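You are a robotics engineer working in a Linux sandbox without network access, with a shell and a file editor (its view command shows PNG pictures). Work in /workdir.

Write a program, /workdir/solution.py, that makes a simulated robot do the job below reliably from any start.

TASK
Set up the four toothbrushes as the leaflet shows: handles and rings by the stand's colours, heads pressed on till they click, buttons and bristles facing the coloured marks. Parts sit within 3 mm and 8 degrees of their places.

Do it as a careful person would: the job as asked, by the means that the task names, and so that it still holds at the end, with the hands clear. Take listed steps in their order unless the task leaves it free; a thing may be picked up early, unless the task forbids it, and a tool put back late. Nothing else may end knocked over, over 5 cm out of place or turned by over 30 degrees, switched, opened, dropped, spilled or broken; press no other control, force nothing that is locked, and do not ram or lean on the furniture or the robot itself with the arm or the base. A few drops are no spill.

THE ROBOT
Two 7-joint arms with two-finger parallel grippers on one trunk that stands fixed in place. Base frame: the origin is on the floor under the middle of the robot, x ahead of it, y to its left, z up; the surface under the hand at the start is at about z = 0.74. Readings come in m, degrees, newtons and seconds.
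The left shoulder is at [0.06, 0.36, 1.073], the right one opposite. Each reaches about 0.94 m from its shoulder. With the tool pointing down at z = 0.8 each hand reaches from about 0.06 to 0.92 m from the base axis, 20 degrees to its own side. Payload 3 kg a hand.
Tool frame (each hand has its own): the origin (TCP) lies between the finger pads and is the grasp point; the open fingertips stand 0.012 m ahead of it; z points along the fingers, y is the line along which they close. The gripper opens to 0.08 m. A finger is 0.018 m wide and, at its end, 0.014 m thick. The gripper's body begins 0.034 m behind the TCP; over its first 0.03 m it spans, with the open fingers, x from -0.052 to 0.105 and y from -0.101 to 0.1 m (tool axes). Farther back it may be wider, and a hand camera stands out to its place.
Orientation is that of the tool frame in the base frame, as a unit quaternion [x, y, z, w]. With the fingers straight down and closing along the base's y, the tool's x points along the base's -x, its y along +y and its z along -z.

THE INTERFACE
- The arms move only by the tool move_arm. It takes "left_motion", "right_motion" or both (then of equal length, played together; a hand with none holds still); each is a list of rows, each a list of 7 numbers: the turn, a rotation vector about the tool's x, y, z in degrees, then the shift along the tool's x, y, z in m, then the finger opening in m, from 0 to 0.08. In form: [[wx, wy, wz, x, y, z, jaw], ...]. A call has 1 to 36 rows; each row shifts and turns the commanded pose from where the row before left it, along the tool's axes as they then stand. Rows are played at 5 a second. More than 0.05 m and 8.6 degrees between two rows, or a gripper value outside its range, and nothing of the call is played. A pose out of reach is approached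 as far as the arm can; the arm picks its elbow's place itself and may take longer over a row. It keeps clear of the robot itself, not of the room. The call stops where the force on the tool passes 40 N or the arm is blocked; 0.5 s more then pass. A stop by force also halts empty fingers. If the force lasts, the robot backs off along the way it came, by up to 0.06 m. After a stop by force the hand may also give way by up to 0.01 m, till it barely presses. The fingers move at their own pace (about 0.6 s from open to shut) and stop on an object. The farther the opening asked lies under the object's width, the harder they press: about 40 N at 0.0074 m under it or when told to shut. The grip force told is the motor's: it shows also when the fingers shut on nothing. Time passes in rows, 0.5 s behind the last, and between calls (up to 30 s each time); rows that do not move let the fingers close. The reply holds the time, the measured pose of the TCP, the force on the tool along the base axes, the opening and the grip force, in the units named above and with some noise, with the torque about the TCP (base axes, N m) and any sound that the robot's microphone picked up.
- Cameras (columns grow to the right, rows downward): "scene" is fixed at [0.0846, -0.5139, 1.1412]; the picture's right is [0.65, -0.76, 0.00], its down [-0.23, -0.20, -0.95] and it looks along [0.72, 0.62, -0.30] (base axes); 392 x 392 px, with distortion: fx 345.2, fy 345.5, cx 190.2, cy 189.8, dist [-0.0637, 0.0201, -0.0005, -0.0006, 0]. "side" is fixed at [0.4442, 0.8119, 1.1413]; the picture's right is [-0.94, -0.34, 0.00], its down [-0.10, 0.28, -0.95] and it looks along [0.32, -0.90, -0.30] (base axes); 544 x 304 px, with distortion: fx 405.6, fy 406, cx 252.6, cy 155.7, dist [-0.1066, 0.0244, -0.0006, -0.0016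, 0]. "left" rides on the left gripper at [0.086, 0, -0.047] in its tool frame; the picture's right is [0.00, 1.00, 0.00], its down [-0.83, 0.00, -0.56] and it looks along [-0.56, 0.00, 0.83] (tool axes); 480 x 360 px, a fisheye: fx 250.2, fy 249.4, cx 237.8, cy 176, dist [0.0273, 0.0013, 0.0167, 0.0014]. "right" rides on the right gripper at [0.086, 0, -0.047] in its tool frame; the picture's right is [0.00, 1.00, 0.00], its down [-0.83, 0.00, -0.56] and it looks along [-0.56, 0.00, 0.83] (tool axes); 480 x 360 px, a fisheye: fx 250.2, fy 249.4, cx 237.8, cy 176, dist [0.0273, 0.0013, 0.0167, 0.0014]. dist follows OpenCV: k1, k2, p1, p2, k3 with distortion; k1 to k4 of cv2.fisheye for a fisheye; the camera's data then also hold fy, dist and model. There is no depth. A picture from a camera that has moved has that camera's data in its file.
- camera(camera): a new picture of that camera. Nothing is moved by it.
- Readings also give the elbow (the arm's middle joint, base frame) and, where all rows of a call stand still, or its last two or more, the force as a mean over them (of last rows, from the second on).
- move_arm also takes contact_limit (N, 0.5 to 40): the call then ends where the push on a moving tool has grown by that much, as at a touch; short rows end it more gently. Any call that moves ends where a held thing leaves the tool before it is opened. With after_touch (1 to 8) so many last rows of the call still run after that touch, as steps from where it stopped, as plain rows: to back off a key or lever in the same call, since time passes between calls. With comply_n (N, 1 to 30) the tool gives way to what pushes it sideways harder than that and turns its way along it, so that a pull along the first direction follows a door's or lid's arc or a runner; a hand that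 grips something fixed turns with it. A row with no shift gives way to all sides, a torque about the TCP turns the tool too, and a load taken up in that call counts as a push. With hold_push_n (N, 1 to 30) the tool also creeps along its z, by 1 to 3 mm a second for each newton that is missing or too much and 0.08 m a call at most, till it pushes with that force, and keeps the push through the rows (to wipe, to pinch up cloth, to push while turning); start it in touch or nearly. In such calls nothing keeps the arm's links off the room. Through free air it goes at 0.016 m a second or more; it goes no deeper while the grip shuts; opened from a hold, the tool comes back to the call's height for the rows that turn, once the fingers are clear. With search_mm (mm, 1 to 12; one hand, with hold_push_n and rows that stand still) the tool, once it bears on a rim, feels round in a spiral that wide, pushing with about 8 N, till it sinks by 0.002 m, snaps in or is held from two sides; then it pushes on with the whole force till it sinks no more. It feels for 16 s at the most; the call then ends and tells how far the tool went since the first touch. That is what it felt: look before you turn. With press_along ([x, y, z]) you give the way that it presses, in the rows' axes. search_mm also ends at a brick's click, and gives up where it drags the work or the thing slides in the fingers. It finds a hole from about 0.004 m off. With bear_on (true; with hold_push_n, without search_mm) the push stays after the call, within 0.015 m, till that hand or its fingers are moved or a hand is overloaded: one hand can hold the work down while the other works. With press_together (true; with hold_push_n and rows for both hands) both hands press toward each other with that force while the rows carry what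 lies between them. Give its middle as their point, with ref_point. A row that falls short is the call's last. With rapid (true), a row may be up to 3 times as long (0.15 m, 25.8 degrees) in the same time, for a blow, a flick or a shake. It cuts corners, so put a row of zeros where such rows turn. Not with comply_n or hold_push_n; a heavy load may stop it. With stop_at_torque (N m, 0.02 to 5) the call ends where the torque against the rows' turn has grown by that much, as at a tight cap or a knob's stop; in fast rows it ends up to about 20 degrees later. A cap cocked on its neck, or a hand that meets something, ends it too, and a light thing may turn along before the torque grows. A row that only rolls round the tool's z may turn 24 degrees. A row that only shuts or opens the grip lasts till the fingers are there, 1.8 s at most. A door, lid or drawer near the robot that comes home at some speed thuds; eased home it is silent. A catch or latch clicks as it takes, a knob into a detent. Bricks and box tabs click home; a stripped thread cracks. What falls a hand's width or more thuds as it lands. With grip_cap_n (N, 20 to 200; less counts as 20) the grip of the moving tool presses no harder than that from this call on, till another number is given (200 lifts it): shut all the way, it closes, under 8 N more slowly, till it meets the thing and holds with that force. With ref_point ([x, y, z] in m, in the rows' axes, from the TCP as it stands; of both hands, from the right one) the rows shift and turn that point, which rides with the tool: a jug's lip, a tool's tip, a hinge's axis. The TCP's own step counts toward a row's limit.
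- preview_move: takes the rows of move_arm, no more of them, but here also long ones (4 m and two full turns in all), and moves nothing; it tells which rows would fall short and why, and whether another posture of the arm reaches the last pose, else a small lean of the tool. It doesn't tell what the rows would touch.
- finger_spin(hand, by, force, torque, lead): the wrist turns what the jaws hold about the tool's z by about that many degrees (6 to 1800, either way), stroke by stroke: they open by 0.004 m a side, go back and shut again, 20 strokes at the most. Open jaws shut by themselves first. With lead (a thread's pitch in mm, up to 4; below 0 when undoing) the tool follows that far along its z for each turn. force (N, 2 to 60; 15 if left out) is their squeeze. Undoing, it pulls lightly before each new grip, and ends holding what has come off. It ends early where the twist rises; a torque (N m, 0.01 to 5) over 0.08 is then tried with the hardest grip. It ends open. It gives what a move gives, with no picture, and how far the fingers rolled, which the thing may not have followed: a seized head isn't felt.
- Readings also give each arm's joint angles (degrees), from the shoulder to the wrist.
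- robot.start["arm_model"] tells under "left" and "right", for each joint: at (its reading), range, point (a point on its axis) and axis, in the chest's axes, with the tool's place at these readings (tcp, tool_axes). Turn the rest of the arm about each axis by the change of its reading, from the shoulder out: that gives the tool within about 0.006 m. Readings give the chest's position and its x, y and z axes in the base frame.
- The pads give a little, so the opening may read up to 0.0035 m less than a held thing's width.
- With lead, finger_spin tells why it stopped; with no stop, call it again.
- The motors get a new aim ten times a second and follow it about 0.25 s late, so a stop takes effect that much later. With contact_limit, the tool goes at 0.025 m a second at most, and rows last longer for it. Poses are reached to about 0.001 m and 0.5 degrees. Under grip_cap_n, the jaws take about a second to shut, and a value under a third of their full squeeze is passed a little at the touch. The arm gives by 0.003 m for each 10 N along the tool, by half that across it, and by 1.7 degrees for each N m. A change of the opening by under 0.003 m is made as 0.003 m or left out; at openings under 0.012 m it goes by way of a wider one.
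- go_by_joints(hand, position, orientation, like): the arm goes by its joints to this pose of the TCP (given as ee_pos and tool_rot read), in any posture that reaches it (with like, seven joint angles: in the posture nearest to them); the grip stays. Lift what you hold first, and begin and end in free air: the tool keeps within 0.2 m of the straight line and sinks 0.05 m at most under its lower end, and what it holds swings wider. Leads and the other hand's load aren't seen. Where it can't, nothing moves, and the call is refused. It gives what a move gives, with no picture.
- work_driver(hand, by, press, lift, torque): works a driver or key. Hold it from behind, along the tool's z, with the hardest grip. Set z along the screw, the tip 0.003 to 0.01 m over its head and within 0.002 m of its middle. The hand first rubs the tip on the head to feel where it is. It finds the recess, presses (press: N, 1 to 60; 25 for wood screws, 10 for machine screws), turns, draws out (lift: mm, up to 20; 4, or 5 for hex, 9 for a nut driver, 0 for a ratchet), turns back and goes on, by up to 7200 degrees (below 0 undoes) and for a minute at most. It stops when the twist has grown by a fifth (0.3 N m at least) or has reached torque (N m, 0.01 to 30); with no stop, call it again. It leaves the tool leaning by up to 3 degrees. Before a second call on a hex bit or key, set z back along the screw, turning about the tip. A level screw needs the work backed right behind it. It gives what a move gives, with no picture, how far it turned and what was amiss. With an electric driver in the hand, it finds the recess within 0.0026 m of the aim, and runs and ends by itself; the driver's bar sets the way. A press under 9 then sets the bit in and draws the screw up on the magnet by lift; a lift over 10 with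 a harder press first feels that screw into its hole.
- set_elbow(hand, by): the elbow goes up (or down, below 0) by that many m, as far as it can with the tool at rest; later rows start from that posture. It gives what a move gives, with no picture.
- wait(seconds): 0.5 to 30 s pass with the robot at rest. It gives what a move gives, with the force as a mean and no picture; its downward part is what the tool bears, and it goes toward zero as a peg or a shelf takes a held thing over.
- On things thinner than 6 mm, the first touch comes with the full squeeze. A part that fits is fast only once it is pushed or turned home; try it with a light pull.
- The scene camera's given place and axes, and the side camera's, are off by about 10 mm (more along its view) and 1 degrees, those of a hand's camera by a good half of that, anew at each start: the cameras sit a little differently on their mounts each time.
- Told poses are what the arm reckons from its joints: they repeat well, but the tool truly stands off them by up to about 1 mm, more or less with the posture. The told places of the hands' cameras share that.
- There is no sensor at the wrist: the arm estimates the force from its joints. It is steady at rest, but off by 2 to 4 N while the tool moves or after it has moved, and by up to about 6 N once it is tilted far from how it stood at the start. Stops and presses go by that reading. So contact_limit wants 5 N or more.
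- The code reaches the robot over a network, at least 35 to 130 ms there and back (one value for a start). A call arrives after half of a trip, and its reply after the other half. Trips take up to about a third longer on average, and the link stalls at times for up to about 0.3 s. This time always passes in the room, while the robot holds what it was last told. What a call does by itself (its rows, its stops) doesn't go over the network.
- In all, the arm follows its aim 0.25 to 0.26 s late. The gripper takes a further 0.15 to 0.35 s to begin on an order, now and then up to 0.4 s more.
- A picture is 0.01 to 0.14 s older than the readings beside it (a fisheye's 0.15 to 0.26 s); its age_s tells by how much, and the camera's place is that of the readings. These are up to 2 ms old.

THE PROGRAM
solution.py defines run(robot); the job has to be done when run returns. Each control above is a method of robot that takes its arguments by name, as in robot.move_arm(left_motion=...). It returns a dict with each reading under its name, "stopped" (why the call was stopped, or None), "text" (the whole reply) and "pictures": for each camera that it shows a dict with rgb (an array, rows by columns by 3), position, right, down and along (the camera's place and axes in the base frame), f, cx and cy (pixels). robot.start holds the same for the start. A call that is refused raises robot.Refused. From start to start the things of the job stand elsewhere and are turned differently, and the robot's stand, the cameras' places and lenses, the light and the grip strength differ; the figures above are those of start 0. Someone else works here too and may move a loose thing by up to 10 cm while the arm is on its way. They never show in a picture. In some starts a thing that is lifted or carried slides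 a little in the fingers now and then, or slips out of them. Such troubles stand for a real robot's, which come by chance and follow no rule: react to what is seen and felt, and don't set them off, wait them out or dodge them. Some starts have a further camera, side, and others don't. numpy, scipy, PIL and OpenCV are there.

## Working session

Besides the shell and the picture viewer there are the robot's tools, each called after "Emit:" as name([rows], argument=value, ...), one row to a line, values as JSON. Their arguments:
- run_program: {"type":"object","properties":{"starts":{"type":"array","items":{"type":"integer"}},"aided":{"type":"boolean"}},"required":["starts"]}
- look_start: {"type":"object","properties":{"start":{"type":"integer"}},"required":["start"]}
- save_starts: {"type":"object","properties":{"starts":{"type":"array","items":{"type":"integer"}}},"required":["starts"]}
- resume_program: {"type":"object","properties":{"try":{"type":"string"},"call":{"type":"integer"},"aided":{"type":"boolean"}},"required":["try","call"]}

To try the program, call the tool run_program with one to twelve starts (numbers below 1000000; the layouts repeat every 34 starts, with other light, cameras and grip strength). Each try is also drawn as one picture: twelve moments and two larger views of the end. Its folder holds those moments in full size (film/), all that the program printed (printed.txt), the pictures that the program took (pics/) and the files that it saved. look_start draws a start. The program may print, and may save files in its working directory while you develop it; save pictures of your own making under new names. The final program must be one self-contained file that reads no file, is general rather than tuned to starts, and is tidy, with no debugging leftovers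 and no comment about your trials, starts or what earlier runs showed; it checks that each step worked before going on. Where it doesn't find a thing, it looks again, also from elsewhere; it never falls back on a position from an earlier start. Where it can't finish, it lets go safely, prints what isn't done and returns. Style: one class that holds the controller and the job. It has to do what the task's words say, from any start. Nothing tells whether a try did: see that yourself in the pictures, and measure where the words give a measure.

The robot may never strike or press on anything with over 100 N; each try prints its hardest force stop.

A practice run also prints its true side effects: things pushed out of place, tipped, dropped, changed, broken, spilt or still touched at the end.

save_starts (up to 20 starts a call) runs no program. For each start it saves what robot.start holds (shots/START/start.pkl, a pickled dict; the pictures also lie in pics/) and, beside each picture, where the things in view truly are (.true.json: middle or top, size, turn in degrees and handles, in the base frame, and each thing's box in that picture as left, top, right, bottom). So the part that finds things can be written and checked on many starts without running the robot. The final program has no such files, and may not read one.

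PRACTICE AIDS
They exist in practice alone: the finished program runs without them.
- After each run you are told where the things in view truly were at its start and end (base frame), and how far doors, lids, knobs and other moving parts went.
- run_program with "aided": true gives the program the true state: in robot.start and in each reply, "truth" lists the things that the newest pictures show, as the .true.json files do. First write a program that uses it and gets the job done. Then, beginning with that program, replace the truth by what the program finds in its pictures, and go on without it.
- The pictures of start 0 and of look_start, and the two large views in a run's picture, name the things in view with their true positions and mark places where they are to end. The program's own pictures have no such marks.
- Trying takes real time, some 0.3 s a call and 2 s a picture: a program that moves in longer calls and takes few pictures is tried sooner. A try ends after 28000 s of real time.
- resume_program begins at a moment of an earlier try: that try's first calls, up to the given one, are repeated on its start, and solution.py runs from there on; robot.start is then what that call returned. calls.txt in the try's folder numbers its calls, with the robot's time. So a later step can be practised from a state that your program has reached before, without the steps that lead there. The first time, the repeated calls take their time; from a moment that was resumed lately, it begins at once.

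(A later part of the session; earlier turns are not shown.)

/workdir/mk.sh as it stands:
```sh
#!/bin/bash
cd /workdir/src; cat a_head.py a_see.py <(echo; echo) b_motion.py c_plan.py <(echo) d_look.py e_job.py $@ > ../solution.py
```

```bash
cd /workdir && cat src/b_motion.py src/c_plan.py
```

```text
class ToothbrushJob:
    def __init__(self, robot):
        self.robot = robot
        self.now = robot.start
        self.arms = {hand: self.arm_model(hand) for hand in HANDS}
        self.jaw = {hand: 0.08 for hand in HANDS}
        self.mount = {hand: np.zeros(6) for hand in HANDS}
        self.parked = set()
        self.calibrated = set()
        self.inspected = set()
        self.held = None
        self.stand = None
        self.board = None
        self.parts = [Record(kind=kind, colour=colour, foot=None, axes=np.eye(3), clicked=False)
                      for kind in KINDS for colour in COLOURS]
        self.reaches = {}

    # ------------------------------------------------------------------ kinematics

    def arm_model(self, hand):
        start = self.robot.start
        model = start["arm_model"][hand]
        chest, axes = np.array(start["chest position"]), np.array(start["chest axes"])
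        joint_axes = unit(np.array(model["axis"]) @ axes)
        return Record(at=np.radians(model["at"]), limits=np.radians(model["range"]), axes=joint_axes,
                      points=np.array(model["point"]) @ axes + chest,
                      skews=np.cross(np.eye(3), joint_axes[:, None]),
                      tcp=np.array(model["tcp"]) @ axes + chest,
                      tool=Rotation.from_matrix((np.array(model["tool_axes"]) @ axes).T).as_matrix(),
                      side=1 if hand == "left" else -1)

    def forward(self, hand, q):
        """The tool's pose and the joints' points and axes for each row of joint angles."""
        arm = self.arms[hand]
        turn, shift = np.tile(np.eye(3), (len(q), 1, 1)), np.zeros((len(q), 3))
        points, axes = np.zeros((2, len(q), 7, 3))
        for i, skew in enumerate(arm.skews):
            points[:, i], axes[:, i] = turn @ arm.points[i] + shift, turn @ arm.axes[i]
            angle = (q[:, i] - arm.at[i])[:, None, None]
            turn = turn @ (np.eye(3) + np.sin(angle) * skew + (1 - np.cos(angle)) * (skew @ skew))
            shift = points[:, i] - turn @ arm.points[i]
        return Record(p=turn @ arm.tcp + shift, R=turn @ arm.tool, points=points, axes=axes)

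    def inverse(self, hand, p, R, near=None):
        """Joint angles for each pose, with the elbow up or near a given posture, and which ones reach."""
        arm = self.arms[hand]
        p = np.atleast_2d(p)
        R = np.broadcast_to(R, (len(p), 3, 3))
        low, high = arm.limits[:, 0] + 0.1, arm.limits[:, 1] - 0.1
        low[3] = np.radians(29)
        if near is None:
            bearing = heading(p - arm.points[0])
            rest = np.tile([0.0, 30, 0, 90, 0, 30, 0], (len(p), 1))
            rest[:, 0] = -arm.side * bearing
            rest[:, 6] = (arm.side * (heading(R[:, :, 1]) - 90 - bearing) + 290) % 360 - 290
            rest = np.radians(rest)
        else:
            rest = np.tile(near, (len(p), 1))
        q = np.clip(rest, low, high)
        pull = np.array([.1, .1, .5, .1, 1, .1, .1])
        for stiffness in np.geomspace(3e-3, 2e-6, 24):
            at = self.forward(hand, q)
            twist = Rotation.from_matrix(R @ at.R.transpose(0, 2, 1)).as_rotvec()
            error = np.c_[p - at.p, 0.3 * twist]
            jacobian = np.concatenate([np.cross(at.axes, at.p[:, None] - at.points), 0.3 * at.axes], 2)
            slope = (jacobian @ error[..., None])[..., 0] + stiffness * pull * (rest - q)
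            stuck = ((q <= low) & (slope < 0)) | ((q >= high) & (slope > 0))
            damping = (2 * stiffness * pull + 1e-4 + 1e3 * stuck)[:, None] * np.eye(7)
            step = np.linalg.solve(jacobian @ jacobian.transpose(0, 2, 1) + damping, slope[..., None])[..., 0]
            q = np.clip(q + step / np.maximum(1, np.abs(step).max(1, keepdims=True) / 0.35), low, high)
        return q, np.linalg.norm(error, axis=1) < 4e-4

    def pose(self, hand):
        return np.array(self.now[hand + "_ee_pos"]), Rotation.from_quat(self.now[hand + "_tool_rot"]).as_matrix()

    def joints(self, hand):
        return np.radians(self.now[hand + "_joint angles"])

    # ------------------------------------------------------------------ clearance

    def obstacles(self, leave_out=(), slabs=True):
        """Balls that fill all that is known to stand on the table."""
        balls = [slab_balls(slab) for slab in (self.stand, self.board) if slab and slabs]
        balls += [part_balls(part.kind, part.foot, part.axes) for part in self.parts
                  if part.foot is not None and not any(part is other for other in leave_out)]
        return np.concatenate(balls + [np.zeros((0, 4))])

    @staticmethod
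    def gaps(at, opening, balls, load=None):
        """For each posture, the smallest gap between the balls and the arm with its load."""
        if not len(balls):
            return np.ones(len(at.p))
        local = (balls[:, :3] - at.p[:, None]) @ at.R
        gap = np.ones(local.shape[:2])
        for ball in [] if load is None else load:
            gap = np.minimum(gap, np.linalg.norm(local - ball[:3], axis=2) - ball[3])
        local[..., 1] = np.abs(local[..., 1])
        for box in np.r_[FINGER_BOXES + [[0], [opening / 2], [0]], BODY_BOXES]:
            gap = np.minimum(gap, np.linalg.norm(local - np.clip(local, box[:, 0], box[:, 1]), axis=2))
        wrist, across, along = at.points[:, 5], at.axes[:, 5], at.R[:, :, 2]
        for a, b, radius in ((at.p - .17 * along, at.p - .25 * along, .05), (at.points[:, 3], wrist, .065),
                             (wrist - .07 * across, wrist + .07 * across, .06)):
            link, offset = (b - a)[:, None], balls[:, :3] - a[:, None]
            share = np.clip((offset * link).sum(2) / (link * link).sum(2), 0, 1)
            gap = np.minimum(gap, np.linalg.norm(offset - share[..., None] * link, axis=2) - radius)
        return (gap - balls[:, 3]).min(1)

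    @staticmethod
    def headroom(at, opening, load=None):
        """For each posture, the height of the arm's or its load's lowest point over the table."""
        boxes = np.r_[FINGER_BOXES + [[0], [opening / 2], [0]], BODY_BOXES]
        down = at.R[:, 2].copy()
        down[:, 1] = -np.abs(down[:, 1])
        lowest = (boxes * down[:, None, :, None]).min(3).sum(2).min(1)
        if load is not None:
            lowest = np.minimum(lowest, (at.R[:, 2] @ load[:, :3].T - load[:, 3]).min(1))
        wrist = at.points[:, 5, 2] - .06 - .07 * np.abs(at.axes[:, 5, 2])
        return np.minimum(at.p[:, 2] + lowest, wrist) - TABLE

    def clearance(self, hand, q):
        """For each posture, the room around the arm and what it holds."""
        held = self.held if self.held and self.held.hand == hand else None
        load = part_balls(held.part.kind, held.foot, held.axes) if held else None
        at, opening = self.forward(hand, q), self.now[hand + "_width"]
        balls = self.obstacles([held.part] if held else [])
        return np.minimum(self.gaps(at, opening, balls, load), self.headroom(at, opening, load))

    # ------------------------------------------------------------------ motion

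    def play(self, hand, rows, **options):
        for i in range(0, len(rows), 36):
            self.now = self.robot.move_arm(**{hand + "_motion": rows[i:i + 36]}, **options)
            if self.now["stopped"]:
                break
        return self.now["stopped"]

    def slide(self, hand, p, R=None, step=0.025, **options):
        """Moves the tool along a straight line; returns why it stopped early, if it did."""
        start, axes = self.pose(hand)
        twist = np.zeros(3) if R is None else Rotation.from_matrix(axes.T @ R).as_rotvec()
        count = int(max(1, np.ceil(np.linalg.norm(p - start) / step), np.ceil(np.linalg.norm(twist) / 0.1)))
        rows = []
        for _ in range(count):
            rows.append([*np.degrees(twist / count).tolist(), *((p - start) @ axes / count).tolist(), self.jaw[hand]])
            axes = axes @ Rotation.from_rotvec(twist / count).as_matrix()
        return self.play(hand, rows, **options)

    def glide(self, hand, p, R=None, step=0.025):
        """Slides through free air."""
        if self.slide(hand, p, R, step):
            raise Trouble("the arm was stopped on its way")

    def set_jaw(self, hand, opening):
        self.jaw[hand] = opening
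        self.play(hand, [[0, 0, 0, 0, 0, 0, opening]])

    def stations(self, hand, p, R, near):
        """Poses above and behind a pose that the tool reaches from it along a free straight line."""
        inward = unit((self.arms[hand].points[0] - p) * [1, 1, 0])
        offsets = np.array([rise * UP + back * inward for rise in (0, .03, .06, .1, .14, .19, .25, .32)
                            for back in (0, .04, .1)])
        q, reached = self.inverse(hand, p + offsets, R, near)
        needed = min(0.012, self.clearance(hand, q[:1])[0] - 0.001)
        return [Record(p=p + offset, R=R, q=end, cost=np.linalg.norm(offset))
                for offset, end, ok in zip(offsets, q, reached)
                if ok and self.clearance(hand, np.linspace(q[0], end, 7)).min() >= needed]

    def travel(self, hand, p, R):
        """Takes the tool to a pose by a way that passes clear of everything on the table."""
        self.park("right" if hand == "left" else "left")
        self.swing(hand, p, R)
        self.parked.discard(hand)

    def free_way(self, hand, starts, ends):
        """The nearest pair of stations between which the joints can turn with nothing in the way."""
        for a, b in sorted(product(starts, ends), key=lambda way: way[0].cost + way[1].cost):
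            if self.clearance(hand, np.linspace(a.q, b.q, 24)).min() > 0.022:
                return a, b
        return None

    def swing(self, hand, p, R):
        goal, reached = self.inverse(hand, p, R)
        if not reached[0]:
            raise NoWay("a pose is out of reach")
        ends, side = self.stations(hand, p, R, goal[0]), self.arms[hand].side
        for _ in range(6):
            starts = self.stations(hand, *self.pose(hand), self.joints(hand))
            way = self.free_way(hand, starts, ends)
            direct = way is not None
            if not direct:
                detours = [self.stations(hand, np.array([0.56, side * y, 1.14]), tool_axes(side * azimuth, 25), None)[:1]
                           for y, azimuth in product((0.1, 0.35), (-20, 20))]
                way = self.free_way(hand, starts, [via[0] for via in detours if self.free_way(hand, via, ends)])
            if way is None:
                break
            start, end = way
            if start.cost > 0:
                self.glide(hand, start.p)
                continue
            try:
                self.now = self.robot.go_by_joints(hand=hand, position=end.p.tolist(), like=np.degrees(end.q).tolist(),
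                                                   orientation=Rotation.from_matrix(end.R).as_quat().tolist())
            except self.robot.Refused as refusal:
                self.note("refused", refusal)
                ends = [other for other in ends if other.cost > end.cost + 0.03]
                continue
            if self.now["stopped"]:
                raise Trouble("the arm was stopped on its way")
            if direct:
                if end.cost > 0:
                    self.glide(hand, p, R)
                return
        raise NoWay("there is no free way")

    def park(self, hand):
        if hand not in self.parked:
            side = self.arms[hand].side
            self.swing(hand, np.array([0.52, 0.5 * side, 1.12]), tool_axes(15 * side, 20))
            self.parked.add(hand)

    # ------------------------------------------------------------------ planning

    def reach(self, kind, foot):
        """Postures and their costs for each hand, grasp and azimuth at an upright part's place."""
        key = (kind, *np.round(foot / 0.003))
        if key not in self.reaches:
            shape, tables = KINDS[kind], []
            tilt, height, extra = np.repeat(shape.grasps, len(AZIMUTHS), 0).T
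            azimuth = np.tile(AZIMUTHS, len(shape.grasps))
            p, R = foot + height[:, None] * UP, tool_axes(azimuth, tilt)
            for hand in HANDS:
                q, reached = self.inverse(hand, p, R)
                above, reached_above = self.inverse(hand, p + 0.06 * UP, R)
                bend, wrist = np.degrees(np.minimum(q, above)[:, [3, 5]].T)
                bearing = heading(foot - self.arms[hand].points[0])
                cost = ((np.maximum(0, 50 - bend) / 16) ** 2 + (np.maximum(0, 5 - wrist) / 20) ** 2
                        + ((azimuth - bearing) / 60) ** 2 + (bearing / 50) ** 2 + q[:, 2] ** 2 / 2 + q[:, 4] ** 2 + extra)
                at = self.forward(hand, q)
                free = reached & reached_above & (self.headroom(at, shape.opening) > 0.0005)
                tables.append(Record(at=at, cost=np.where(free, cost, np.inf)))
            self.reaches[key] = tables
        return self.reaches[key]

    def grasp_gaps(self, kind, foot, balls):
        balls = balls[np.linalg.norm(balls[:, :2] - foot[:2], axis=1) < 0.4]
        return np.concatenate([self.gaps(table.at, KINDS[kind].opening, balls) for table in self.reach(kind, foot)])

    def grasp_costs(self, kind, foot, gaps):
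        """Costs by hand and grasp (rows) and by azimuth (columns)."""
        cost = np.concatenate([table.cost for table in self.reach(kind, foot)])
        cost = cost + 3 * np.maximum(0, 1 - gaps / 0.012) ** 2
        return np.where(gaps > 0.0015, cost, np.inf).reshape(-1, len(AZIMUTHS))

    def spare_places(self, part):
        """Free spots in front of the stand where a part can be set down on its way."""
        balls = self.obstacles([part])
        spots = [(self.stand.top + self.stand.axes @ [x, y, 0]) * [1, 1, 0] + TABLE * UP
                 for x in (0.11, 0.16) for y in np.arange(-0.18, 0.19, 0.06)]
        spots = [spot for spot in spots if np.linalg.norm(balls[:, :2] - spot[:2], axis=1).min() > 0.055]
        return sorted(spots, key=lambda spot: abs(spot[1]) + abs(spot[0] - 0.7))[:3]

    @staticmethod
    def route(costs, turn, round_part, turns_in_seat):
        """The cheapest chain of regrasps from the first place to the last that turns a part by `turn` steps.

        Gives its cost and its first link: the next place, the hand-and-grasp row and both azimuth columns.
        """
        last, columns = len(costs) - 1, np.arange(len(AZIMUTHS))
        change = (columns - columns[:, None]) % TURNS
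        pairs = {(a, b): costs[a][:, :, None] + costs[b][:, None] + REGRASP_COST + 0.01 * abs(columns - columns[:, None])
                 for a in range(last + turns_in_seat) for b in range(last + 1)
                 if a == b or b == last or (a == 0 and a < last)}
        rest = (np.arange(TURNS)[:, None] - np.arange(TURNS)) % TURNS
        links = {}
        for key, pair in pairs.items():
            links[key] = np.full(TURNS, np.inf)
            np.minimum.at(links[key], change.ravel(), pair.min(0).ravel())
        to_go = np.full((last + 1, TURNS), np.inf)
        to_go[last, slice(None) if round_part else 0] = 0
        for _ in range(3):
            for (a, b), link in links.items():
                to_go[a] = np.minimum(to_go[a], (link + to_go[b][rest]).min(1))
        totals = {b: pair + to_go[b][(turn - change) % TURNS] for (a, b), pair in pairs.items() if a == 0}
        best = min(totals, key=lambda b: totals[b].min())
        return totals[best].min(), best, *np.unravel_index(totals[best].argmin(), totals[best].shape)

    def plan(self, parts):
        """The first move of the cheapest order in which these upright parts can be brought to their seats."""
        kind, facing = parts[0].kind, heading(self.stand.axes[:, 0])
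        seats = [self.seat(part) for part in parts]
        now = [part_balls(kind, part.foot, part.axes) for part in parts]
        later = [part_balls(kind, seat, self.stand.axes) for seat in seats]
        places, gaps = [], []
        for part, seat in zip(parts, seats):
            spots = [part.foot] if self.is_seated(part) else [part.foot, *self.spare_places(part), seat]
            fixed = self.obstacles([*parts, *self.brush(part)])
            places.append(spots)
            gaps.append([[self.grasp_gaps(kind, spot, balls) for balls in [*now, *later, fixed]] for spot in spots])

        @lru_cache(None)
        def best(done):
            options = []
            for i in set(range(len(parts))) - done:
                present = [j + len(parts) * (j in done) for j in range(len(parts)) if j != i] + [-1]
                costs = [self.grasp_costs(kind, spot, np.min([gap[j] for j in present], 0))
                         for spot, gap in zip(places[i], gaps[i])]
                turn = wrap(facing - heading(parts[i].axes[:, 0]))
                cost, *link = self.route(costs, round(turn / AZIMUTH_STEP), kind == "ring",
                                         kind == "handle" or len(costs) == 1)
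                total = min(cost, 100 - 10 * len(done)) + best(done | {i})[0]
                options.append((total + 1e3 * (np.isinf(cost) and not done), cost, i, turn, link))
            return min(options, default=(0,))

        total, cost, i, turn, (place, row, first, second) = best(frozenset())
        if np.isinf(cost):
            raise Trouble(f"no hand can take a {kind} to its seat")
        grasps = KINDS[kind].grasps
        tilt, height, _ = grasps[row % len(grasps)]
        spare = wrap(turn - AZIMUTHS[second] + AZIMUTHS[first])
        spare = spare if abs(spare) <= AZIMUTH_STEP / 2 and kind != "ring" else 0
        turn = AZIMUTHS[second] - AZIMUTHS[first] + spare
        return Record(part=parts[i], hand=HANDS[row // len(grasps)], height=height,
                      R=tool_axes(AZIMUTHS[first] - spare / 2, tilt), foot=places[i][place],
                      axes=yawed(heading(parts[i].axes[:, 0]) + turn),
                      to_seat=place == len(places[i]) - 1, in_place=place == 0)

    def brush(self, part):
        """The parts that are already seated where this one belongs."""
        return [other for other in self.parts if other.colour == part.colour and self.is_seated(other)]

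    def handle(self, colour):
        return next(part for part in self.parts if part.kind == "handle" and part.colour == colour)

    def seat(self, part):
        """Where the middle of a part's foot belongs."""
        if part.kind == "handle":
            y = STAND_PLACES[self.stand.colours.index(part.colour)]
            return self.stand.top + self.stand.axes @ [WELL_X, y, -WELL_DEPTH]
        handle = self.handle(part.colour)
        return handle.foot + handle.axes[:, 2] * KINDS[part.kind].seat

    def is_seated(self, part):
        if part.foot is None or self.handle(part.colour).foot is None:
            return False
        return np.linalg.norm(part.foot - self.seat(part)) < 0.004
```

```bash
cd /workdir && cat src/d_look.py
```

```text
    # ------------------------------------------------------------------ looking

    def look(self, hand):
        self.now = self.robot.wait(seconds=0.5)
        picture = self.robot.camera(camera=hand)["pictures"][hand]
        return make_view(picture, self.now[hand + "_ee_pos"], self.now[hand + "_width"], self.mount[hand])

    def tour(self, hand, poses):
        """Takes a picture from each of these poses that the hand can get to."""
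        views = []
        for p, R in poses:
            try:
                self.travel(hand, p, R)
            except NoWay:
                continue
            views.append(self.look(hand))
        return views

    def look_at(self, hand, target, stances):
        turns = [(distance, tool_axes(self.arms[hand].side * azimuth, tilt)) for distance, azimuth, tilt in stances]
        return self.tour(hand, [(target - R @ (CAMERA_PLACE + distance * CAMERA_AXES[2]), R) for distance, R in turns])

    def sights(self, views, leave_out=(), subject=np.zeros((0, 4))):
        """Pairs the views with masks that leave out the known parts, or those of them that may hide a subject."""
        balls = self.obstacles(leave_out, slabs=False)
        return [(view, open_sight(view, balls, subject)) for view in views]

    def ground(self, spots):
        return TABLE + STAND_SIZE[2] * covers(self.stand, spots) + BOARD_SIZE[2] * covers(self.board, spots)

    def fit_part(self, part, views, foot, axes, freedom, pivot=None):
        """Fits a part to the views, starting from a pose; its score tells how well edges and paint agree."""
        shape = KINDS[part.kind]
        on_brush = self.handle(part.colour).foot is not None and np.linalg.norm(foot - self.seat(part)) < 0.012
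        company = [other for other in self.brush(part) if other is not part and on_brush]
        kinds, middle = [other.kind for other in company], foot + axes[:, 2] * shape.length / 2
        views = [view for view in views if np.linalg.norm(eye(view) - middle) < shape.sight
                 and np.all(np.abs(project(view, middle) - view.centre) < view.centre + 10)]
        sights = self.sights(views, [part, *company], part_balls(part.kind, foot, axes))
        fit = fit_model(sights, partial(part_edges, part.kind, kinds), foot, axes, freedom,
                        middle if pivot is None else pivot, self.ground(foot) - 0.002)
        if fit is None:
            return Record(support=0, score=0)
        painted, seen = 0, 4
        for view, mask in sights:
            skin = part_skin(part.kind, kinds, (eye(view) - fit.origin) @ fit.axes)
            if len(skin):
                pixels = project(view, fit.origin + skin @ fit.axes.T)
                painted += sample(view.paints[paint_of(part)] * mask, pixels).sum()
                seen += sample(mask, pixels).sum()
        return Record(foot=fit.origin, axes=fit.axes, sights=sights, support=fit.support, paint=painted / seen,
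                      score=fit.support * min(1, 2.5 * painted / seen))

    def spots(self, part, views, lying):
        """Where the middle of a standing or lying part's paint may be, to judge by the colours in the views."""
        shape, sights, rests = KINDS[part.kind], self.sights(views, [part]), [self.ground(GRID)]
        if part.kind == "handle" and not lying:
            rests = [rests[0] - WELL_DEPTH * covers(self.stand, GRID)]
        elif part.kind == "ring" and not lying:
            rests.insert(0, rests[0] + PEG_HEIGHT * covers(self.board, GRID))
        marks = Record(top=self.stand.top + MARK_X * self.stand.axes[:, 0], axes=self.stand.axes,
                       size=STAND_SIZE * [0.4, 1, 1])
        heights = [shape.profile[0][1]] if lying else shape.paint_heights
        size = shape.length / 6 if lying and part.kind == "handle" else max(shape.width / 3, 0.004)
        for rest in rests:
            shares = layer(sights, paint_of(part), [rest + height for height in heights])
            for cell in peaks(shares * ~covers(marks, GRID), size, 3):
                yield GRID[cell] + (rest[cell] + np.mean(heights)) * UP

    def guesses(self, part, views, lying):
        """Standing or lying poses that put a part's paint on the spots where the views show it."""
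        headings = np.arange(0, 360, 20 if lying else 30 if part.kind == "head" else 360)
        rolls = (0, 80, -80) if lying and part.kind == "head" else (0,)
        middle = [.006 * (part.kind == "head"), 0, np.mean(KINDS[part.kind].paint_heights)]
        for spot, turn, roll in product(self.spots(part, views, lying), headings, rolls):
            axes = Rotation.from_euler("ZYZ", [turn, -90 * lying, roll], degrees=True).as_matrix()
            yield spot - axes @ middle, axes

    def locate(self, part, views):
        """Finds a part in the views, wherever it stands or lies; tells whether it did."""
        likely = [] if part.foot is None else [(part.foot, part.axes)]
        if part.kind != "handle" and self.is_seated(self.handle(part.colour)):
            likely.append((self.seat(part), self.stand.axes))
        others = [other.foot for other in self.parts if other is not part and other.kind == part.kind
                  and other.foot is not None]
        part.foot = None
        for poses in (likely, self.guesses(part, views, False), self.guesses(part, views, True)):
            fits = [self.fit_part(part, views, foot, axes, 2 * self.play_of(part, foot, axes)) for foot, axes in poses
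                    if all(np.linalg.norm(foot - other) > 0.012 for other in others)]
            fit = max(fits, key=lambda fit: fit.score, default=Record(score=0))
            self.note("locate", part, fit, fits)
            if fit.score < 0.5:
                continue
            fit = self.fit_part(part, views, fit.foot, fit.axes, 0.7 * self.play_of(part, fit.foot, fit.axes))
            if fit.score < 0.4:
                continue
            if part.kind == "handle" and is_upright(fit):
                facing = self.button_heading(part, fit)
                if facing is None:
                    return False
                fit.axes = yawed(facing)
            part.foot, part.axes = fit.foot, fit.axes
            return True
        return False

    def button_heading(self, part, fit):
        """Where an upright handle's button faces, or None if no view shows it well."""
        facing, contrast = find_button(fit.sights, fit.foot)
        self.note("button", part, facing, contrast)
        if contrast < 0.15:
            return None
        for _ in range(2):
            turns, weights, axes = [], [], yawed(facing)
            button = fit.foot + axes @ [BUTTON_X, 0, BUTTON_HEIGHT]
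            for view, mask in fit.sights:
                ray = (eye(view) - button) @ axes
                if abs(heading(ray)) < 56 and sample(mask, project(view, button[None]))[0] > 0.99:
                    own = self.fit_part(part, [view], fit.foot, axes, freedoms((.002, .002, 0), (0, 0, 10)))
                    if own.support > 0.4:
                        turns.append(wrap(heading(own.axes[:, 0]) - facing))
                        weights.append((ray[0] / (ray @ ray)) ** 2)
            if sum(weights) < 1:
                return None
            facing += np.average(turns, weights=weights)
        return facing

    def look_closely(self, spot, stances):
        """Pictures of a spot, by the nearer hand if it gets there."""
        near, far = HANDS if spot[1] > 0 else HANDS[::-1]
        return self.look_at(near, spot, stances) or self.look_at(far, spot, stances)

    def search(self, part, views):
        """Locates a part, if need be with closer looks at the likely spots, which are added to the views."""
        if self.locate(part, views):
            return
        visited = []
        for spot in [*self.spots(part, views, False), *self.spots(part, views, True)]:
            if all(np.linalg.norm(spot - other) > 0.06 for other in visited):
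                visited.append(spot)
                views += self.look_closely(spot, ROUND_VIEWS if part.kind == "handle" else CLOSE_VIEWS)
                if self.locate(part, views):
                    return

    def play_of(self, part, foot, axes):
        """The ways in which a resting part may be a little off a pose."""
        spin = 5 * (part.kind != "ring")
        if axes[2, 2] > 0.9:
            return freedoms((.002, .002, .001 * covers(self.stand, foot)), (0, 0, spin))
        return np.r_[freedoms((.003, .003, .001), (0, 0, 4)), freedoms(turn=(1.5, 1.5, 2 * spin), axes=axes)]

    def calibrate(self, hand, views):
        """Finds how a hand's camera sits on its mount, from views of the stand; adds to the views."""
        for stances in STAND_VIEWS:
            views += self.look_at(hand, self.stand.top, stances)
            sightings = []
            for sight in self.sights(views):
                fit = fit_model([sight], stand_edges, self.stand.top, self.stand.axes, freedoms((.007,) * 3, (1, 1, 1)))
                fit = fit and fit_model([sight], stand_edges, fit.origin, fit.axes, freedoms((.002, .002, .01), (3, 3, 1)))
                if fit and fit.support > 0.7 and fit.extent > 80:
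                    sightings.append((sight[0], fit))
            if len(sightings) >= 4:
                top, axes, misfit, pads = fit_mount(self.mount[hand], sightings, self.stand.top, self.stand.axes)
                self.note("mount", hand, len(sightings), misfit, pads)
                if misfit < 40 * len(sightings):
                    self.stand.top, self.stand.axes = top * [1, 1, 0] + self.stand.top * UP, axes
                    self.calibrated.add(hand)
                    return

    def take_stock(self, views):
        """Updates the places of the stand, the board and all parts from the views."""
        fit = fit_stand(self.sights(views), self.stand.top, self.stand.axes, 0.003)
        if fit and fit.support > 0.6:
            self.stand.top, self.stand.axes = fit.origin * [1, 1, 0] + self.stand.top * UP, fit.axes
        self.board = find_board(self.sights(views)) or self.board
        if any(map(self.is_seated, self.parts)):
            views += self.look_closely(self.stand.top + 0.13 * UP, FRONT_VIEWS)
        for part in self.parts[:4]:
            self.search(part, views)
        if all(part.foot is not None for part in self.parts[:4]):
            if self.board and not all(map(self.is_seated, self.parts)):
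                views += self.look_closely(self.board.top + 0.03 * UP, CLOSE_VIEWS)
            for part in self.parts[4:]:
                self.search(part, views)
            self.share_heads()

    def share_heads(self):
        """Gives each loose head the handle that lies on its side of the row."""
        loose = [part for part in self.parts if part.kind == "head" and part.foot is not None and not self.is_seated(part)]
        colours = sorted((part.colour for part in loose), key=self.stand.colours.index)
        for part, colour in zip(sorted(loose, key=lambda part: part.foot @ self.stand.axes[:, 1]), colours):
            part.colour = colour

    def survey(self):
        """Looks the table over, from more places if need be, until everything on it is found."""
        views = {hand: [] for hand in HANDS}
        for hand in HANDS:
            p = self.pose(hand)[0]
            if p[2] < 1.06:
                self.slide(hand, np.r_[p[:2], 1.08])
        for stances in OVERVIEWS:
            for hand in HANDS:
                side = self.arms[hand].side
                views[hand] += self.tour(hand, [(np.array([x, side * y, z]), tool_axes(side * azimuth, tilt))
                                                for x, y, z, azimuth, tilt in stances])
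                self.stand = self.stand or max(filter(None, map(find_stand, self.sights(views[hand]))),
                                               key=lambda stand: stand.support, default=None)
                if self.stand and hand not in self.calibrated:
                    self.calibrate(hand, views[hand])
            if len(self.calibrated) == 2:
                self.take_stock(views["left"] + views["right"])
                if all(part.foot is not None for part in self.parts):
                    return

    def examine(self, hand, part):
        """Measures a resting part again from where the hand is."""
        freedom = 1.4 * self.play_of(part, part.foot, part.axes)
        if is_upright(part):
            freedom = freedoms((.003, .003, 0), (0, 0, 7 * (part.kind == "head")))
        fit = self.fit_part(part, [self.look(hand)], part.foot, part.axes, freedom)
        self.note("examine", part, fit)
        if fit.support < 0.35 or np.linalg.norm(fit.foot - part.foot) > 0.006:
            raise Trouble(f"the {part.colour} {part.kind} is not where it was")
        part.foot, part.axes = fit.foot, fit.axes

    def examine_hold(self):
        """Measures how the held part sits in the fingers; gives the picture."""
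        self.check_hold()
        held, view = self.held, self.look(self.held.hand)
        part, across = held.part, view.R[:, 1]
        part.foot, part.axes = view.p + view.R @ held.foot, view.R @ held.axes
        own = np.c_[np.cross(across, part.axes[:, 2]), across, part.axes[:, 2]]
        freedom = freedoms((.001, .0005, .0015), (.7, 2, 4 * (part.kind == "head")), own)
        fits = [self.fit_part(part, [view], part.foot, part.axes, doubt * freedom, view.p) for doubt in (1, 2.5, 5)]
        fit = fits[np.argmax([fit.support - 0.03 * i for i, fit in enumerate(fits)])]
        if fit.support:
            fit = self.fit_part(part, [view], fit.foot, fit.axes, freedom, view.p)
        self.note("hold", part, fit, fits)
        if fit.support < 0.35:
            raise Trouble(f"the {part.kind} does not show between the fingers")
        part.foot, part.axes = fit.foot, fit.axes
        held.foot, held.axes = (fit.foot - view.p) @ view.R, view.R.T @ fit.axes
        return view

    def examine_seat(self, part, view):
        """Measures the well or the handle that takes a part."""
        if part.kind == "handle":
            fit = fit_stand(self.sights([view]), self.stand.top, self.stand.axes, 0.002)
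            self.note("well", part, fit)
            if not fit or fit.support < 0.6:
                raise Trouble("the stand is not where it was")
            self.stand.top, self.stand.axes = fit.origin, fit.axes
            return
        handle = self.handle(part.colour)
        foot, doubt = handle.foot, 0.002
        for other in reversed([other for other in self.brush(part) if other is not part]):
            lift = KINDS[other.kind].seat * UP
            fit = self.fit_part(other, [view], foot + lift, other.axes, freedoms((doubt, doubt, 0)))
            self.note("host", other, fit)
            if fit.support < 0.3:
                raise Trouble(f"the {other.colour} {other.kind} is not where it was")
            foot, doubt = fit.foot - lift, 0.0006
        handle.foot = foot

    def inspect(self):
        """Measures the parts in the stand from the front."""
        views = self.look_closely(self.stand.top + 0.13 * UP, FRONT_VIEWS)
        for part in list(filter(self.is_seated, self.parts)):
            foot = part.foot
            if not self.locate(part, views):
                part.foot = foot
                raise Trouble(f"the {part.colour} {part.kind} does not show in its place")
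```

```bash
cd /workdir && cat src/e_job.py src/z_dev.py
```

```text
    # ------------------------------------------------------------------ handling

    def hover(self, hand, p, R, rise):
        """Goes above and behind a pose, from where the camera looks down at it; gives the rise."""
        behind = -(R @ CAMERA_PLACE) * [1, 1, 0]
        for extra, share in sorted(product(np.arange(0, .2, .02), (1, .5, 0)),
                                   key=lambda option: option[0] + 0.08 * (1 - option[1])):
            above = p + (rise + extra) * UP
            q, reached = self.inverse(hand, np.linspace(above + share * behind, above, 5), R)
            if reached.all() and self.clearance(hand, q).min() > 0.009:
                self.travel(hand, above + share * behind, R)
                return rise + extra
        raise NoWay("there is no room above a place")

    def descend(self, hand, p, R, entry, beyond=0.0):
        """Lowers the tool to a pose, steering until it is `entry` above it; gives the height that remains."""
        for height in (entry + 0.008, entry + 0.003, entry + 0.0015, -beyond):
            if self.slide(hand, p + height * UP, R, step=0.005 if height > entry else 0.003, contact_limit=7):
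                break
        return self.pose(hand)[0][2] - p[2]

    def top_of(self, part):
        """The height of the highest point at a part's place."""
        parts = [part, *self.brush(part)] if self.is_seated(part) else [part]
        return max(part_balls(one.kind, one.foot, one.axes)[:, 2:].sum(1).max() for one in parts)

    def pick(self, move):
        part, hand, R, shape = move.part, move.hand, move.R, KINDS[move.part.kind]

        def grasp():
            return part.foot + move.height * part.axes[:, 2]

        self.set_jaw(hand, shape.opening)
        rise = self.hover(hand, grasp(), R, max(self.top_of(part) + 0.03 - grasp()[2], 0.05))
        self.examine(hand, part)
        self.glide(hand, grasp() + rise * UP, R)
        self.examine(hand, part)
        self.glide(hand, grasp() + rise * UP, R)
        if self.descend(hand, grasp(), R, 0.003) > 0.003:
            raise Trouble(f"something is in the way of the {part.kind}")
        self.examine(hand, part)
        if np.linalg.norm((grasp() - self.pose(hand)[0])[:2]) > 0.0005:
            self.slide(hand, np.r_[grasp()[:2], self.pose(hand)[0][2]], R, contact_limit=7)
        self.set_jaw(hand, 0.0)
        p, R = self.pose(hand)
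        middle = (grasp() - p) @ R * [1, 0, 1]
        axes = R.T @ part.axes
        self.held = Record(hand=hand, part=part, foot=middle - move.height * axes[:, 2], axes=axes, origin=part.foot)
        self.note("shut", part)
        self.check_hold()
        if not (move.in_place and part.kind == "head"):
            self.glide(hand, p + (0.003 if move.in_place else shape.depth + 0.01) * UP, step=0.006)
        self.examine_hold()

    def check_hold(self):
        held = self.held
        if self.now[held.hand + "_width"] < KINDS[held.part.kind].width / 2:
            self.held = None
            raise Trouble(f"the {held.part.kind} is not in the fingers")

    def tool_for(self, foot, axes):
        """The tool's pose that gives the held part this pose."""
        R = axes @ self.held.axes.T
        return foot - R @ self.held.foot, R

    def put(self, move):
        part, hand, shape = move.part, move.hand, KINDS[move.part.kind]
        if move.in_place:
            p, R = self.tool_for(self.seat(part) if move.to_seat else move.foot, move.axes)
            self.slide(hand, np.r_[p[:2], self.pose(hand)[0][2]], R)
            self.slide(hand, p - 0.001 * UP, R, step=0.002, contact_limit=7)
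        elif move.to_seat:
            self.insert(hand, part, move.axes)
        else:
            rise = self.hover(hand, *self.tool_for(move.foot, move.axes), 0.02)
            self.glide(hand, *self.tool_for(move.foot + rise * UP, move.axes))
            self.examine_hold()
            if self.descend(hand, *self.tool_for(move.foot, move.axes), 0.0, 0.003) > 0.007:
                raise Trouble(f"something is under the {part.kind}")
        self.check_hold()
        if move.to_seat and part.kind == "head":
            self.press(hand, part)
        p, R = self.pose(hand)
        foot = self.seat(part) if move.to_seat else np.r_[(p + R @ self.held.foot)[:2], move.foot[2]]
        part.foot, part.axes = foot, move.axes
        self.release(hand, shape.opening, self.top_of(part) + 0.035)
        self.examine(hand, part)

    def insert(self, hand, part, axes):
        """Lowers the held part into its well or onto its handle, looking anew whenever it meets the rim."""
        shape = KINDS[part.kind]
        for offset in TRIAL_OFFSETS:
            rise = self.hover(hand, *self.tool_for(self.seat(part), axes), shape.depth + 0.02)
            self.examine_seat(part, self.examine_hold())
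            self.glide(hand, *self.tool_for(self.seat(part) + rise * UP, axes))
            self.examine_hold()
            p, R = self.tool_for(self.seat(part) + offset, axes)
            self.glide(hand, p + rise * UP, R)
            left = self.descend(hand, p, R, shape.mouth, 0.001)
            self.note("down", part, offset, left)
            self.check_hold()
            if left < shape.inside:
                return
            self.glide(hand, p + rise * UP, R, step=0.01)
        raise Trouble(f"the {part.colour} {part.kind} does not go in")

    def press(self, hand, part):
        """Presses the held head down, harder each time, until it clicks."""
        down = (-UP @ self.pose(hand)[1]).tolist()
        for force in (14, 20, 25, 30):
            self.play(hand, [[0, 0, 0, 0, 0, 0, 0]] * 10, hold_push_n=force, press_along=down)
            self.note("press", part, force)
            part.clicked = part.clicked or "snap" in self.now["text"]
            if part.clicked:
                break
        for _ in range(4):
            push = self.now[hand + "_force"][2]
            if push > 5:
                self.slide(hand, self.pose(hand)[0] + 0.0003 * (push - 2) * UP)
        self.note("eased", part)

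    def release(self, hand, opening, height):
        self.held = None
        self.set_jaw(hand, opening)
        p = self.pose(hand)[0]
        self.glide(hand, np.r_[p[:2], max(height, p[2])], step=0.012)

    def set_down(self):
        """Frees the hand of its part at a spare place, or else where the part came from."""
        held, part = self.held, self.held.part
        p, R = self.pose(held.hand)
        self.slide(held.hand, p + (KINDS[part.kind].depth + 0.01) * UP, step=0.01)
        facing = heading(R @ held.axes[:, 0])
        for foot, turn in product([*self.spare_places(part), held.origin], (0, -30, 30, -60, 60)):
            try:
                self.put(Record(part=part, hand=held.hand, foot=foot, axes=yawed(facing + turn),
                                to_seat=False, in_place=False))
            except Trouble:
                pass
            if not self.held:
                return
        p = self.pose(held.hand)[0]
        self.slide(held.hand, np.r_[p[:2], TABLE], step=0.005, contact_limit=7)
        self.release(held.hand, KINDS[part.kind].opening, p[2])

    # ------------------------------------------------------------------ the job

    def is_done(self, part):
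        if not self.is_seated(part) or not is_upright(part):
            return False
        askew = abs(wrap(heading(part.axes[:, 0]) - heading(self.stand.axes[:, 0])))
        proud = part.foot[2] - self.seat(part)[2]
        return {"handle": askew < 3.5, "ring": proud < 0.002, "head": part.clicked and askew < 6.5}[part.kind]

    def next_move(self):
        """The next move of the first step that is not finished, once the steps before it have been inspected."""
        for kind in KINDS:
            waiting = [part for part in self.parts if part.kind == kind and not self.is_done(part)]
            if not waiting and kind not in self.inspected:
                self.inspect()
                self.inspected.add(kind)
                return self.next_move()
            if waiting:
                self.inspected.discard(kind)
                if any(part.foot is None for part in waiting):
                    raise Trouble(f"a {kind} is not to be seen")
                return self.plan(waiting)
        return None

    def run(self):
        lost, troubles = True, 0
        for _ in range(40):
            try:
                if self.held:
                    self.check_hold()
                    self.set_down()
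                if lost:
                    self.survey()
                    lost = False
                move = self.next_move()
                if move is None:
                    break
                self.note("move", move)
                self.pick(move)
                self.put(move)
            except Trouble as trouble:
                self.note("TROUBLE", trouble)
                lost, troubles = True, troubles + 1
                if troubles > 5:
                    break
        for hand in HANDS:
            self.park(hand)


def run(robot):
    ToothbrushJob(robot).run()


import pickle, traceback
np.set_printoptions(suppress=True,linewidth=200,legacy='1.25')
class Dev(ToothbrushJob):
    log=[]; lines=[]; tag='survey'; T=None; hand='left'
    def say(s,*a): s.lines.append('%4.0f '%s.now['time_s']+' '.join(map(str,a)))
    def look(s,hand):
        s.now=s.robot.wait(seconds=.5); s.hand=hand
        L=s.robot.camera(camera=hand); P=dict(L['pictures'][hand]); P['png']=cv2.imencode('.png',P.pop('rgb'))[1]; s.T=L.get('truth')
        import sys; tag=sys._getframe(1).f_code.co_name
        s.log.append(dict(tag=tag,cam=hand,pic=P,truth=s.T,mount=s.mount[hand].copy(),now={k:v for k,v in s.now.items() if k not in('pictures','truth','text')},
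            state=pickle.dumps((s.stand,s.board,s.parts,s.held))))
        return make_view(L['pictures'][hand], s.now[hand + "_ee_pos"], s.now[hand + "_width"], s.mount[hand])
    def play(s,hand,rows,**o):
        r=super().play(hand,rows,**o); s.heard(); return r
    def heard(s):
        for l in s.now['text'].split('\n'):
            if l.startswith(('heard','out of')) or (l.startswith('stopped') and 'force on the tool changed' not in l): s.say('   !!',l[:150])
    def err(s,part,foot,axes):
        if not s.T: return ''
        n={'handle':f'{part.colour} toothbrush handle','ring':f'{part.colour} marker ring','head':'brush head'}[part.kind]
        T=[t for t in s.T if t['name']==n]
        if not T: return 'unseen'
        c=foot+axes@[.0017*(part.kind=='head'),0,KINDS[part.kind].length/2]
        t=min(T,key=lambda t:np.linalg.norm(t['centre']-c))
        return 'err %s'%((c-t['centre'])*1e3).round(1).tolist()+('' if part.kind=='ring' else ' yaw%+.0f'%wrap(heading(axes[:,0])-t['yaw']+90))+(' TILT %s'%t['tilt'] if t['tilt'] else '')
    def note(s,tag,*a):
        n=len(s.log)-1; h=s.hand; L=s.now
        if tag in('examine','hold','host'):
            p,f=a[:2]
            if not f.support: return s.say(' ',n,tag,'NO FIT')
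            d=Rotation.from_matrix(f.axes@p.axes.T).as_rotvec(degrees=True)
            s.say(' ',n,tag,'sup %.2f'%f.support,'d',((f.foot-p.foot)*1e3).round(1).tolist(),'rot',d.round(1).tolist() if abs(d).max()>.3 else '',s.err(p,f.foot,f.axes),[round(x.support,2) for x in a[2]] if tag=='hold' and f.support<.6 else '')
        elif tag=='well': s.say(' ',n,tag,a[1] and ('sup %.2f'%a[1].support,((a[1].origin-s.stand.top)*1e3).round(1).tolist()))
        elif tag=='locate':
            p,f,fs=a
            if fs: s.say(' ',n,'locate',p.colour,p.kind,len(fs),'%.2f'%f.score,*((f.foot.round(3).tolist(),'sup %.2f paint %.2f'%(f.support,f.paint),'hd %.0f up %.2f'%(heading(f.axes[:,0]),f.axes[2,2])) if f.score else ()))
        elif tag=='button': s.say('    button',a[1],'%.2f'%a[2])
        elif tag=='move':
            m=a[0]; s.hand=m.hand; s.say('MOVE',m.part.colour,m.part.kind,m.hand,'tilt %.0f az %.0f h %.4f turn %.0f'%(np.degrees(np.arccos(-m.R[2,2])),heading(m.R[:,0]),m.height,wrap(heading(m.axes[:,0])-heading(m.part.axes[:,0]))),'seat' if m.to_seat else 'spare','inplace'*bool(m.in_place),m.part.foot.round(3).tolist())
        elif tag in('shut','down','press','eased'): s.say('  ',tag,*[(np.round(np.array(x)*1e3,1).tolist() if tag=='down' else x) for x in a[1:]],'z',L[h+'_ee_pos'][2],'F',L[h+'_force'],'w',L[h+'_width'],*(('q',[round(v) for v in L[h+'_joint angles']]) if tag in('shut','down') else ()))
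        else: s.say(tag,*a)
    def report(s,tag):
        if s.stand: s.say(tag,' '.join('%s%s:%s'%(p.colour[0],p.kind[:2],'?' if p.foot is None else '%s/%.0f'%(((p.foot-s.seat(p))*1e3).round(1).tolist(),wrap(heading(p.axes[:,0])-heading(s.stand.axes[:,0]))*(p.kind!='ring'))) for p in s.parts if p.foot is None or s.is_seated(p)))
    def inspect(s): super().inspect(); s.report('INSPECT')
    def survey(s): super().survey(); s.report('SURVEY')
def run(robot):
    J=Dev(robot)
    try: J.run()
    except Exception: J.say(traceback.format_exc()); print('CRASH')
    pickle.dump(J.log,open('log.pkl','wb')); open('dev.txt','w').write('\n'.join(J.lines).replace(', ',' ')+'\n')
    print('moves',sum('MOVE' in l for l in J.lines),[l[5:70] for l in J.lines if 'TROUBLE' in l])
```

```bash
cd /workdir && ./mk.sh z_dev.py && python -c "import solution" && ls runs | tail -5
```

```text
013_start2
013_start4
013_start7
013_start8
013_start9
```

Emit:
run_program(starts=[204,205], aided=true)

```text
start 204: the program ran to its end; ended at 1322 s after 870 calls; force stops 0; side effects: none; picture: runs/014_start204/film.png
truly, at the start (base frame, m): blue toothbrush handle middle [0.681, 0.164, 0.828], turned -33.0 degrees; blue marker ring middle [0.695, -0.275, 0.768], turned -100.0 degrees; green toothbrush handle middle [0.697, 0.306, 0.828], turned -131.0 degrees; green marker ring middle [0.714, -0.176, 0.768], turned -100.0 degrees; pink toothbrush handle middle [0.753, 0.385, 0.828], turned -74.0 degrees; pink marker ring middle [0.686, -0.324, 0.768], turned -100.0 degrees; orange toothbrush handle middle [0.753, 0.312, 0.828], turned -130.0 degrees; orange marker ring middle [0.704, -0.226, 0.768], turned -100.0 degrees; brush head middle [0.767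, -0.186, 0.79], turned -120.0 degrees; brush head middle [0.758, -0.236, 0.79], turned -85.0 degrees; brush head middle [0.749, -0.284, 0.79], turned -100.0 degrees; brush head middle [0.74, -0.335, 0.79], turned -70.0 degrees; brush head board middle [0.728, -0.255, 0.754], turned -100.0 degrees; toothbrush charging stand middle [0.778, 0.05, 0.755], turned -90.0 degrees
truly, at the end (base frame, m): blue toothbrush handle middle [0.786, 0.138, 0.835], turned -89.0 degrees; blue marker ring middle [0.786, 0.138, 0.9], turned -57.0 degrees; green toothbrush handle middle [0.787, 0.079, 0.835], turned -92.0 degrees; green marker ring middle [0.786, 0.079, 0.9], turned -90.0 degrees; pink toothbrush handle middle [0.786, 0.022, 0.835], turned -90.0 degrees; pink marker ring middle [0.786, 0.022, 0.9], turned -64.0 degrees; orange toothbrush handle middle [0.786, -0.036, 0.835], turned -91.0 degrees; orange marker ring middle [0.786, -0.036, 0.9], turned -71.0 degrees; brush head middle [0.784, 0.138, 0.94], turned -89.0 degrees; brush head middle [0.785, 0.079, 0.94], turned -92.0 degrees; brush head middle [0.784, 0.022, 0.94], turned -90.0 degrees; brush head middle [0.784, -0.036, 0.94], turned -90.0 degrees
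moves 13 ['TROUBLE the orange ring does not show in its place', 'TROUBLE the orange ring does not show in its place', 'TROUBLE the orange ring does not show in its place', 'TROUBLE a ring is not to be seen', 'TROUBLE a ring is not to be seen', 'TROUBLE the orange ring does not show in its place']

start 205: the program ran to its end; ended at 766 s after 524 calls; force stops 0; side effects: none; picture: runs/014_start205/film.png
truly, at the start (base frame, m): blue toothbrush handle middle [0.793, 0.245, 0.828], turned -66.0 degrees; blue marker ring middle [0.629, -0.364, 0.768], turned -97.0 degrees; green toothbrush handle middle [0.91, 0.197, 0.828], turned -139.0 degrees; green marker ring middle [0.642, -0.264, 0.768], turned -97.0 degrees; pink toothbrush handle middle [0.676, 0.294, 0.828], turned -65.0 degrees; pink marker ring middle [0.623, -0.413, 0.768], turned -97.0 degrees; orange toothbrush handle middle [0.777, 0.158, 0.828], turned -112.0 degrees; orange marker ring middle [0.636, -0.314, 0.768], turned -97.0 degrees; brush head middle [0.696, -0.271, 0.79], turned -117.0 degrees; brush head middle [0.689, -0.321, 0.79], turned -82.0 degrees; brush head middle [0.683, -0.37, 0.79], turned -97.0 degrees; brush head middle [0.677, -0.421, 0.79], turned -67.0 degrees; brush head board middle [0.66, -0.342, 0.754], turned -97.0 degrees; toothbrush charging stand middle [0.778, -0.05, 0.755], turned -90.0 degrees
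truly, at the end (base frame, m): blue toothbrush handle middle [0.786, 0.037, 0.836], turned -90.0 degrees; blue marker ring middle [0.629, -0.364, 0.768], turned -97.0 degrees; green toothbrush handle middle [0.786, -0.022, 0.835], turned -90.0 degrees; green marker ring middle [0.786, -0.022, 0.9], turned -72.0 degrees; pink toothbrush handle middle [0.786, -0.079, 0.835], turned -92.0 degrees; pink marker ring middle [0.787, -0.08, 0.9], turned -107.0 degrees; orange toothbrush handle middle [0.785, -0.138, 0.836], turned -88.0 degrees; orange marker ring middle [0.635, -0.315, 0.768], turned -102.0 degrees; brush head middle [0.695, -0.271, 0.79], turned -117.0 degrees; brush head middle [0.689, -0.321, 0.79], turned -82.0 degrees; brush head middle [0.683, -0.37, 0.79], turned -97.0 degrees; brush head middle [0.676, -0.421, 0.79], turned -67.0 degrees; brush head board middle [0.66, -0.342, 0.754], turned -97.0 degrees
moves 12 ['TROUBLE something is in the way of the ring', 'TROUBLE something is in the way of the ring', 'TROUBLE something is in the way of the ring', 'TROUBLE something is in the way of the ring', 'TROUBLE something is in the way of the ring', 'TROUBLE something is in the way of the ring']
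```

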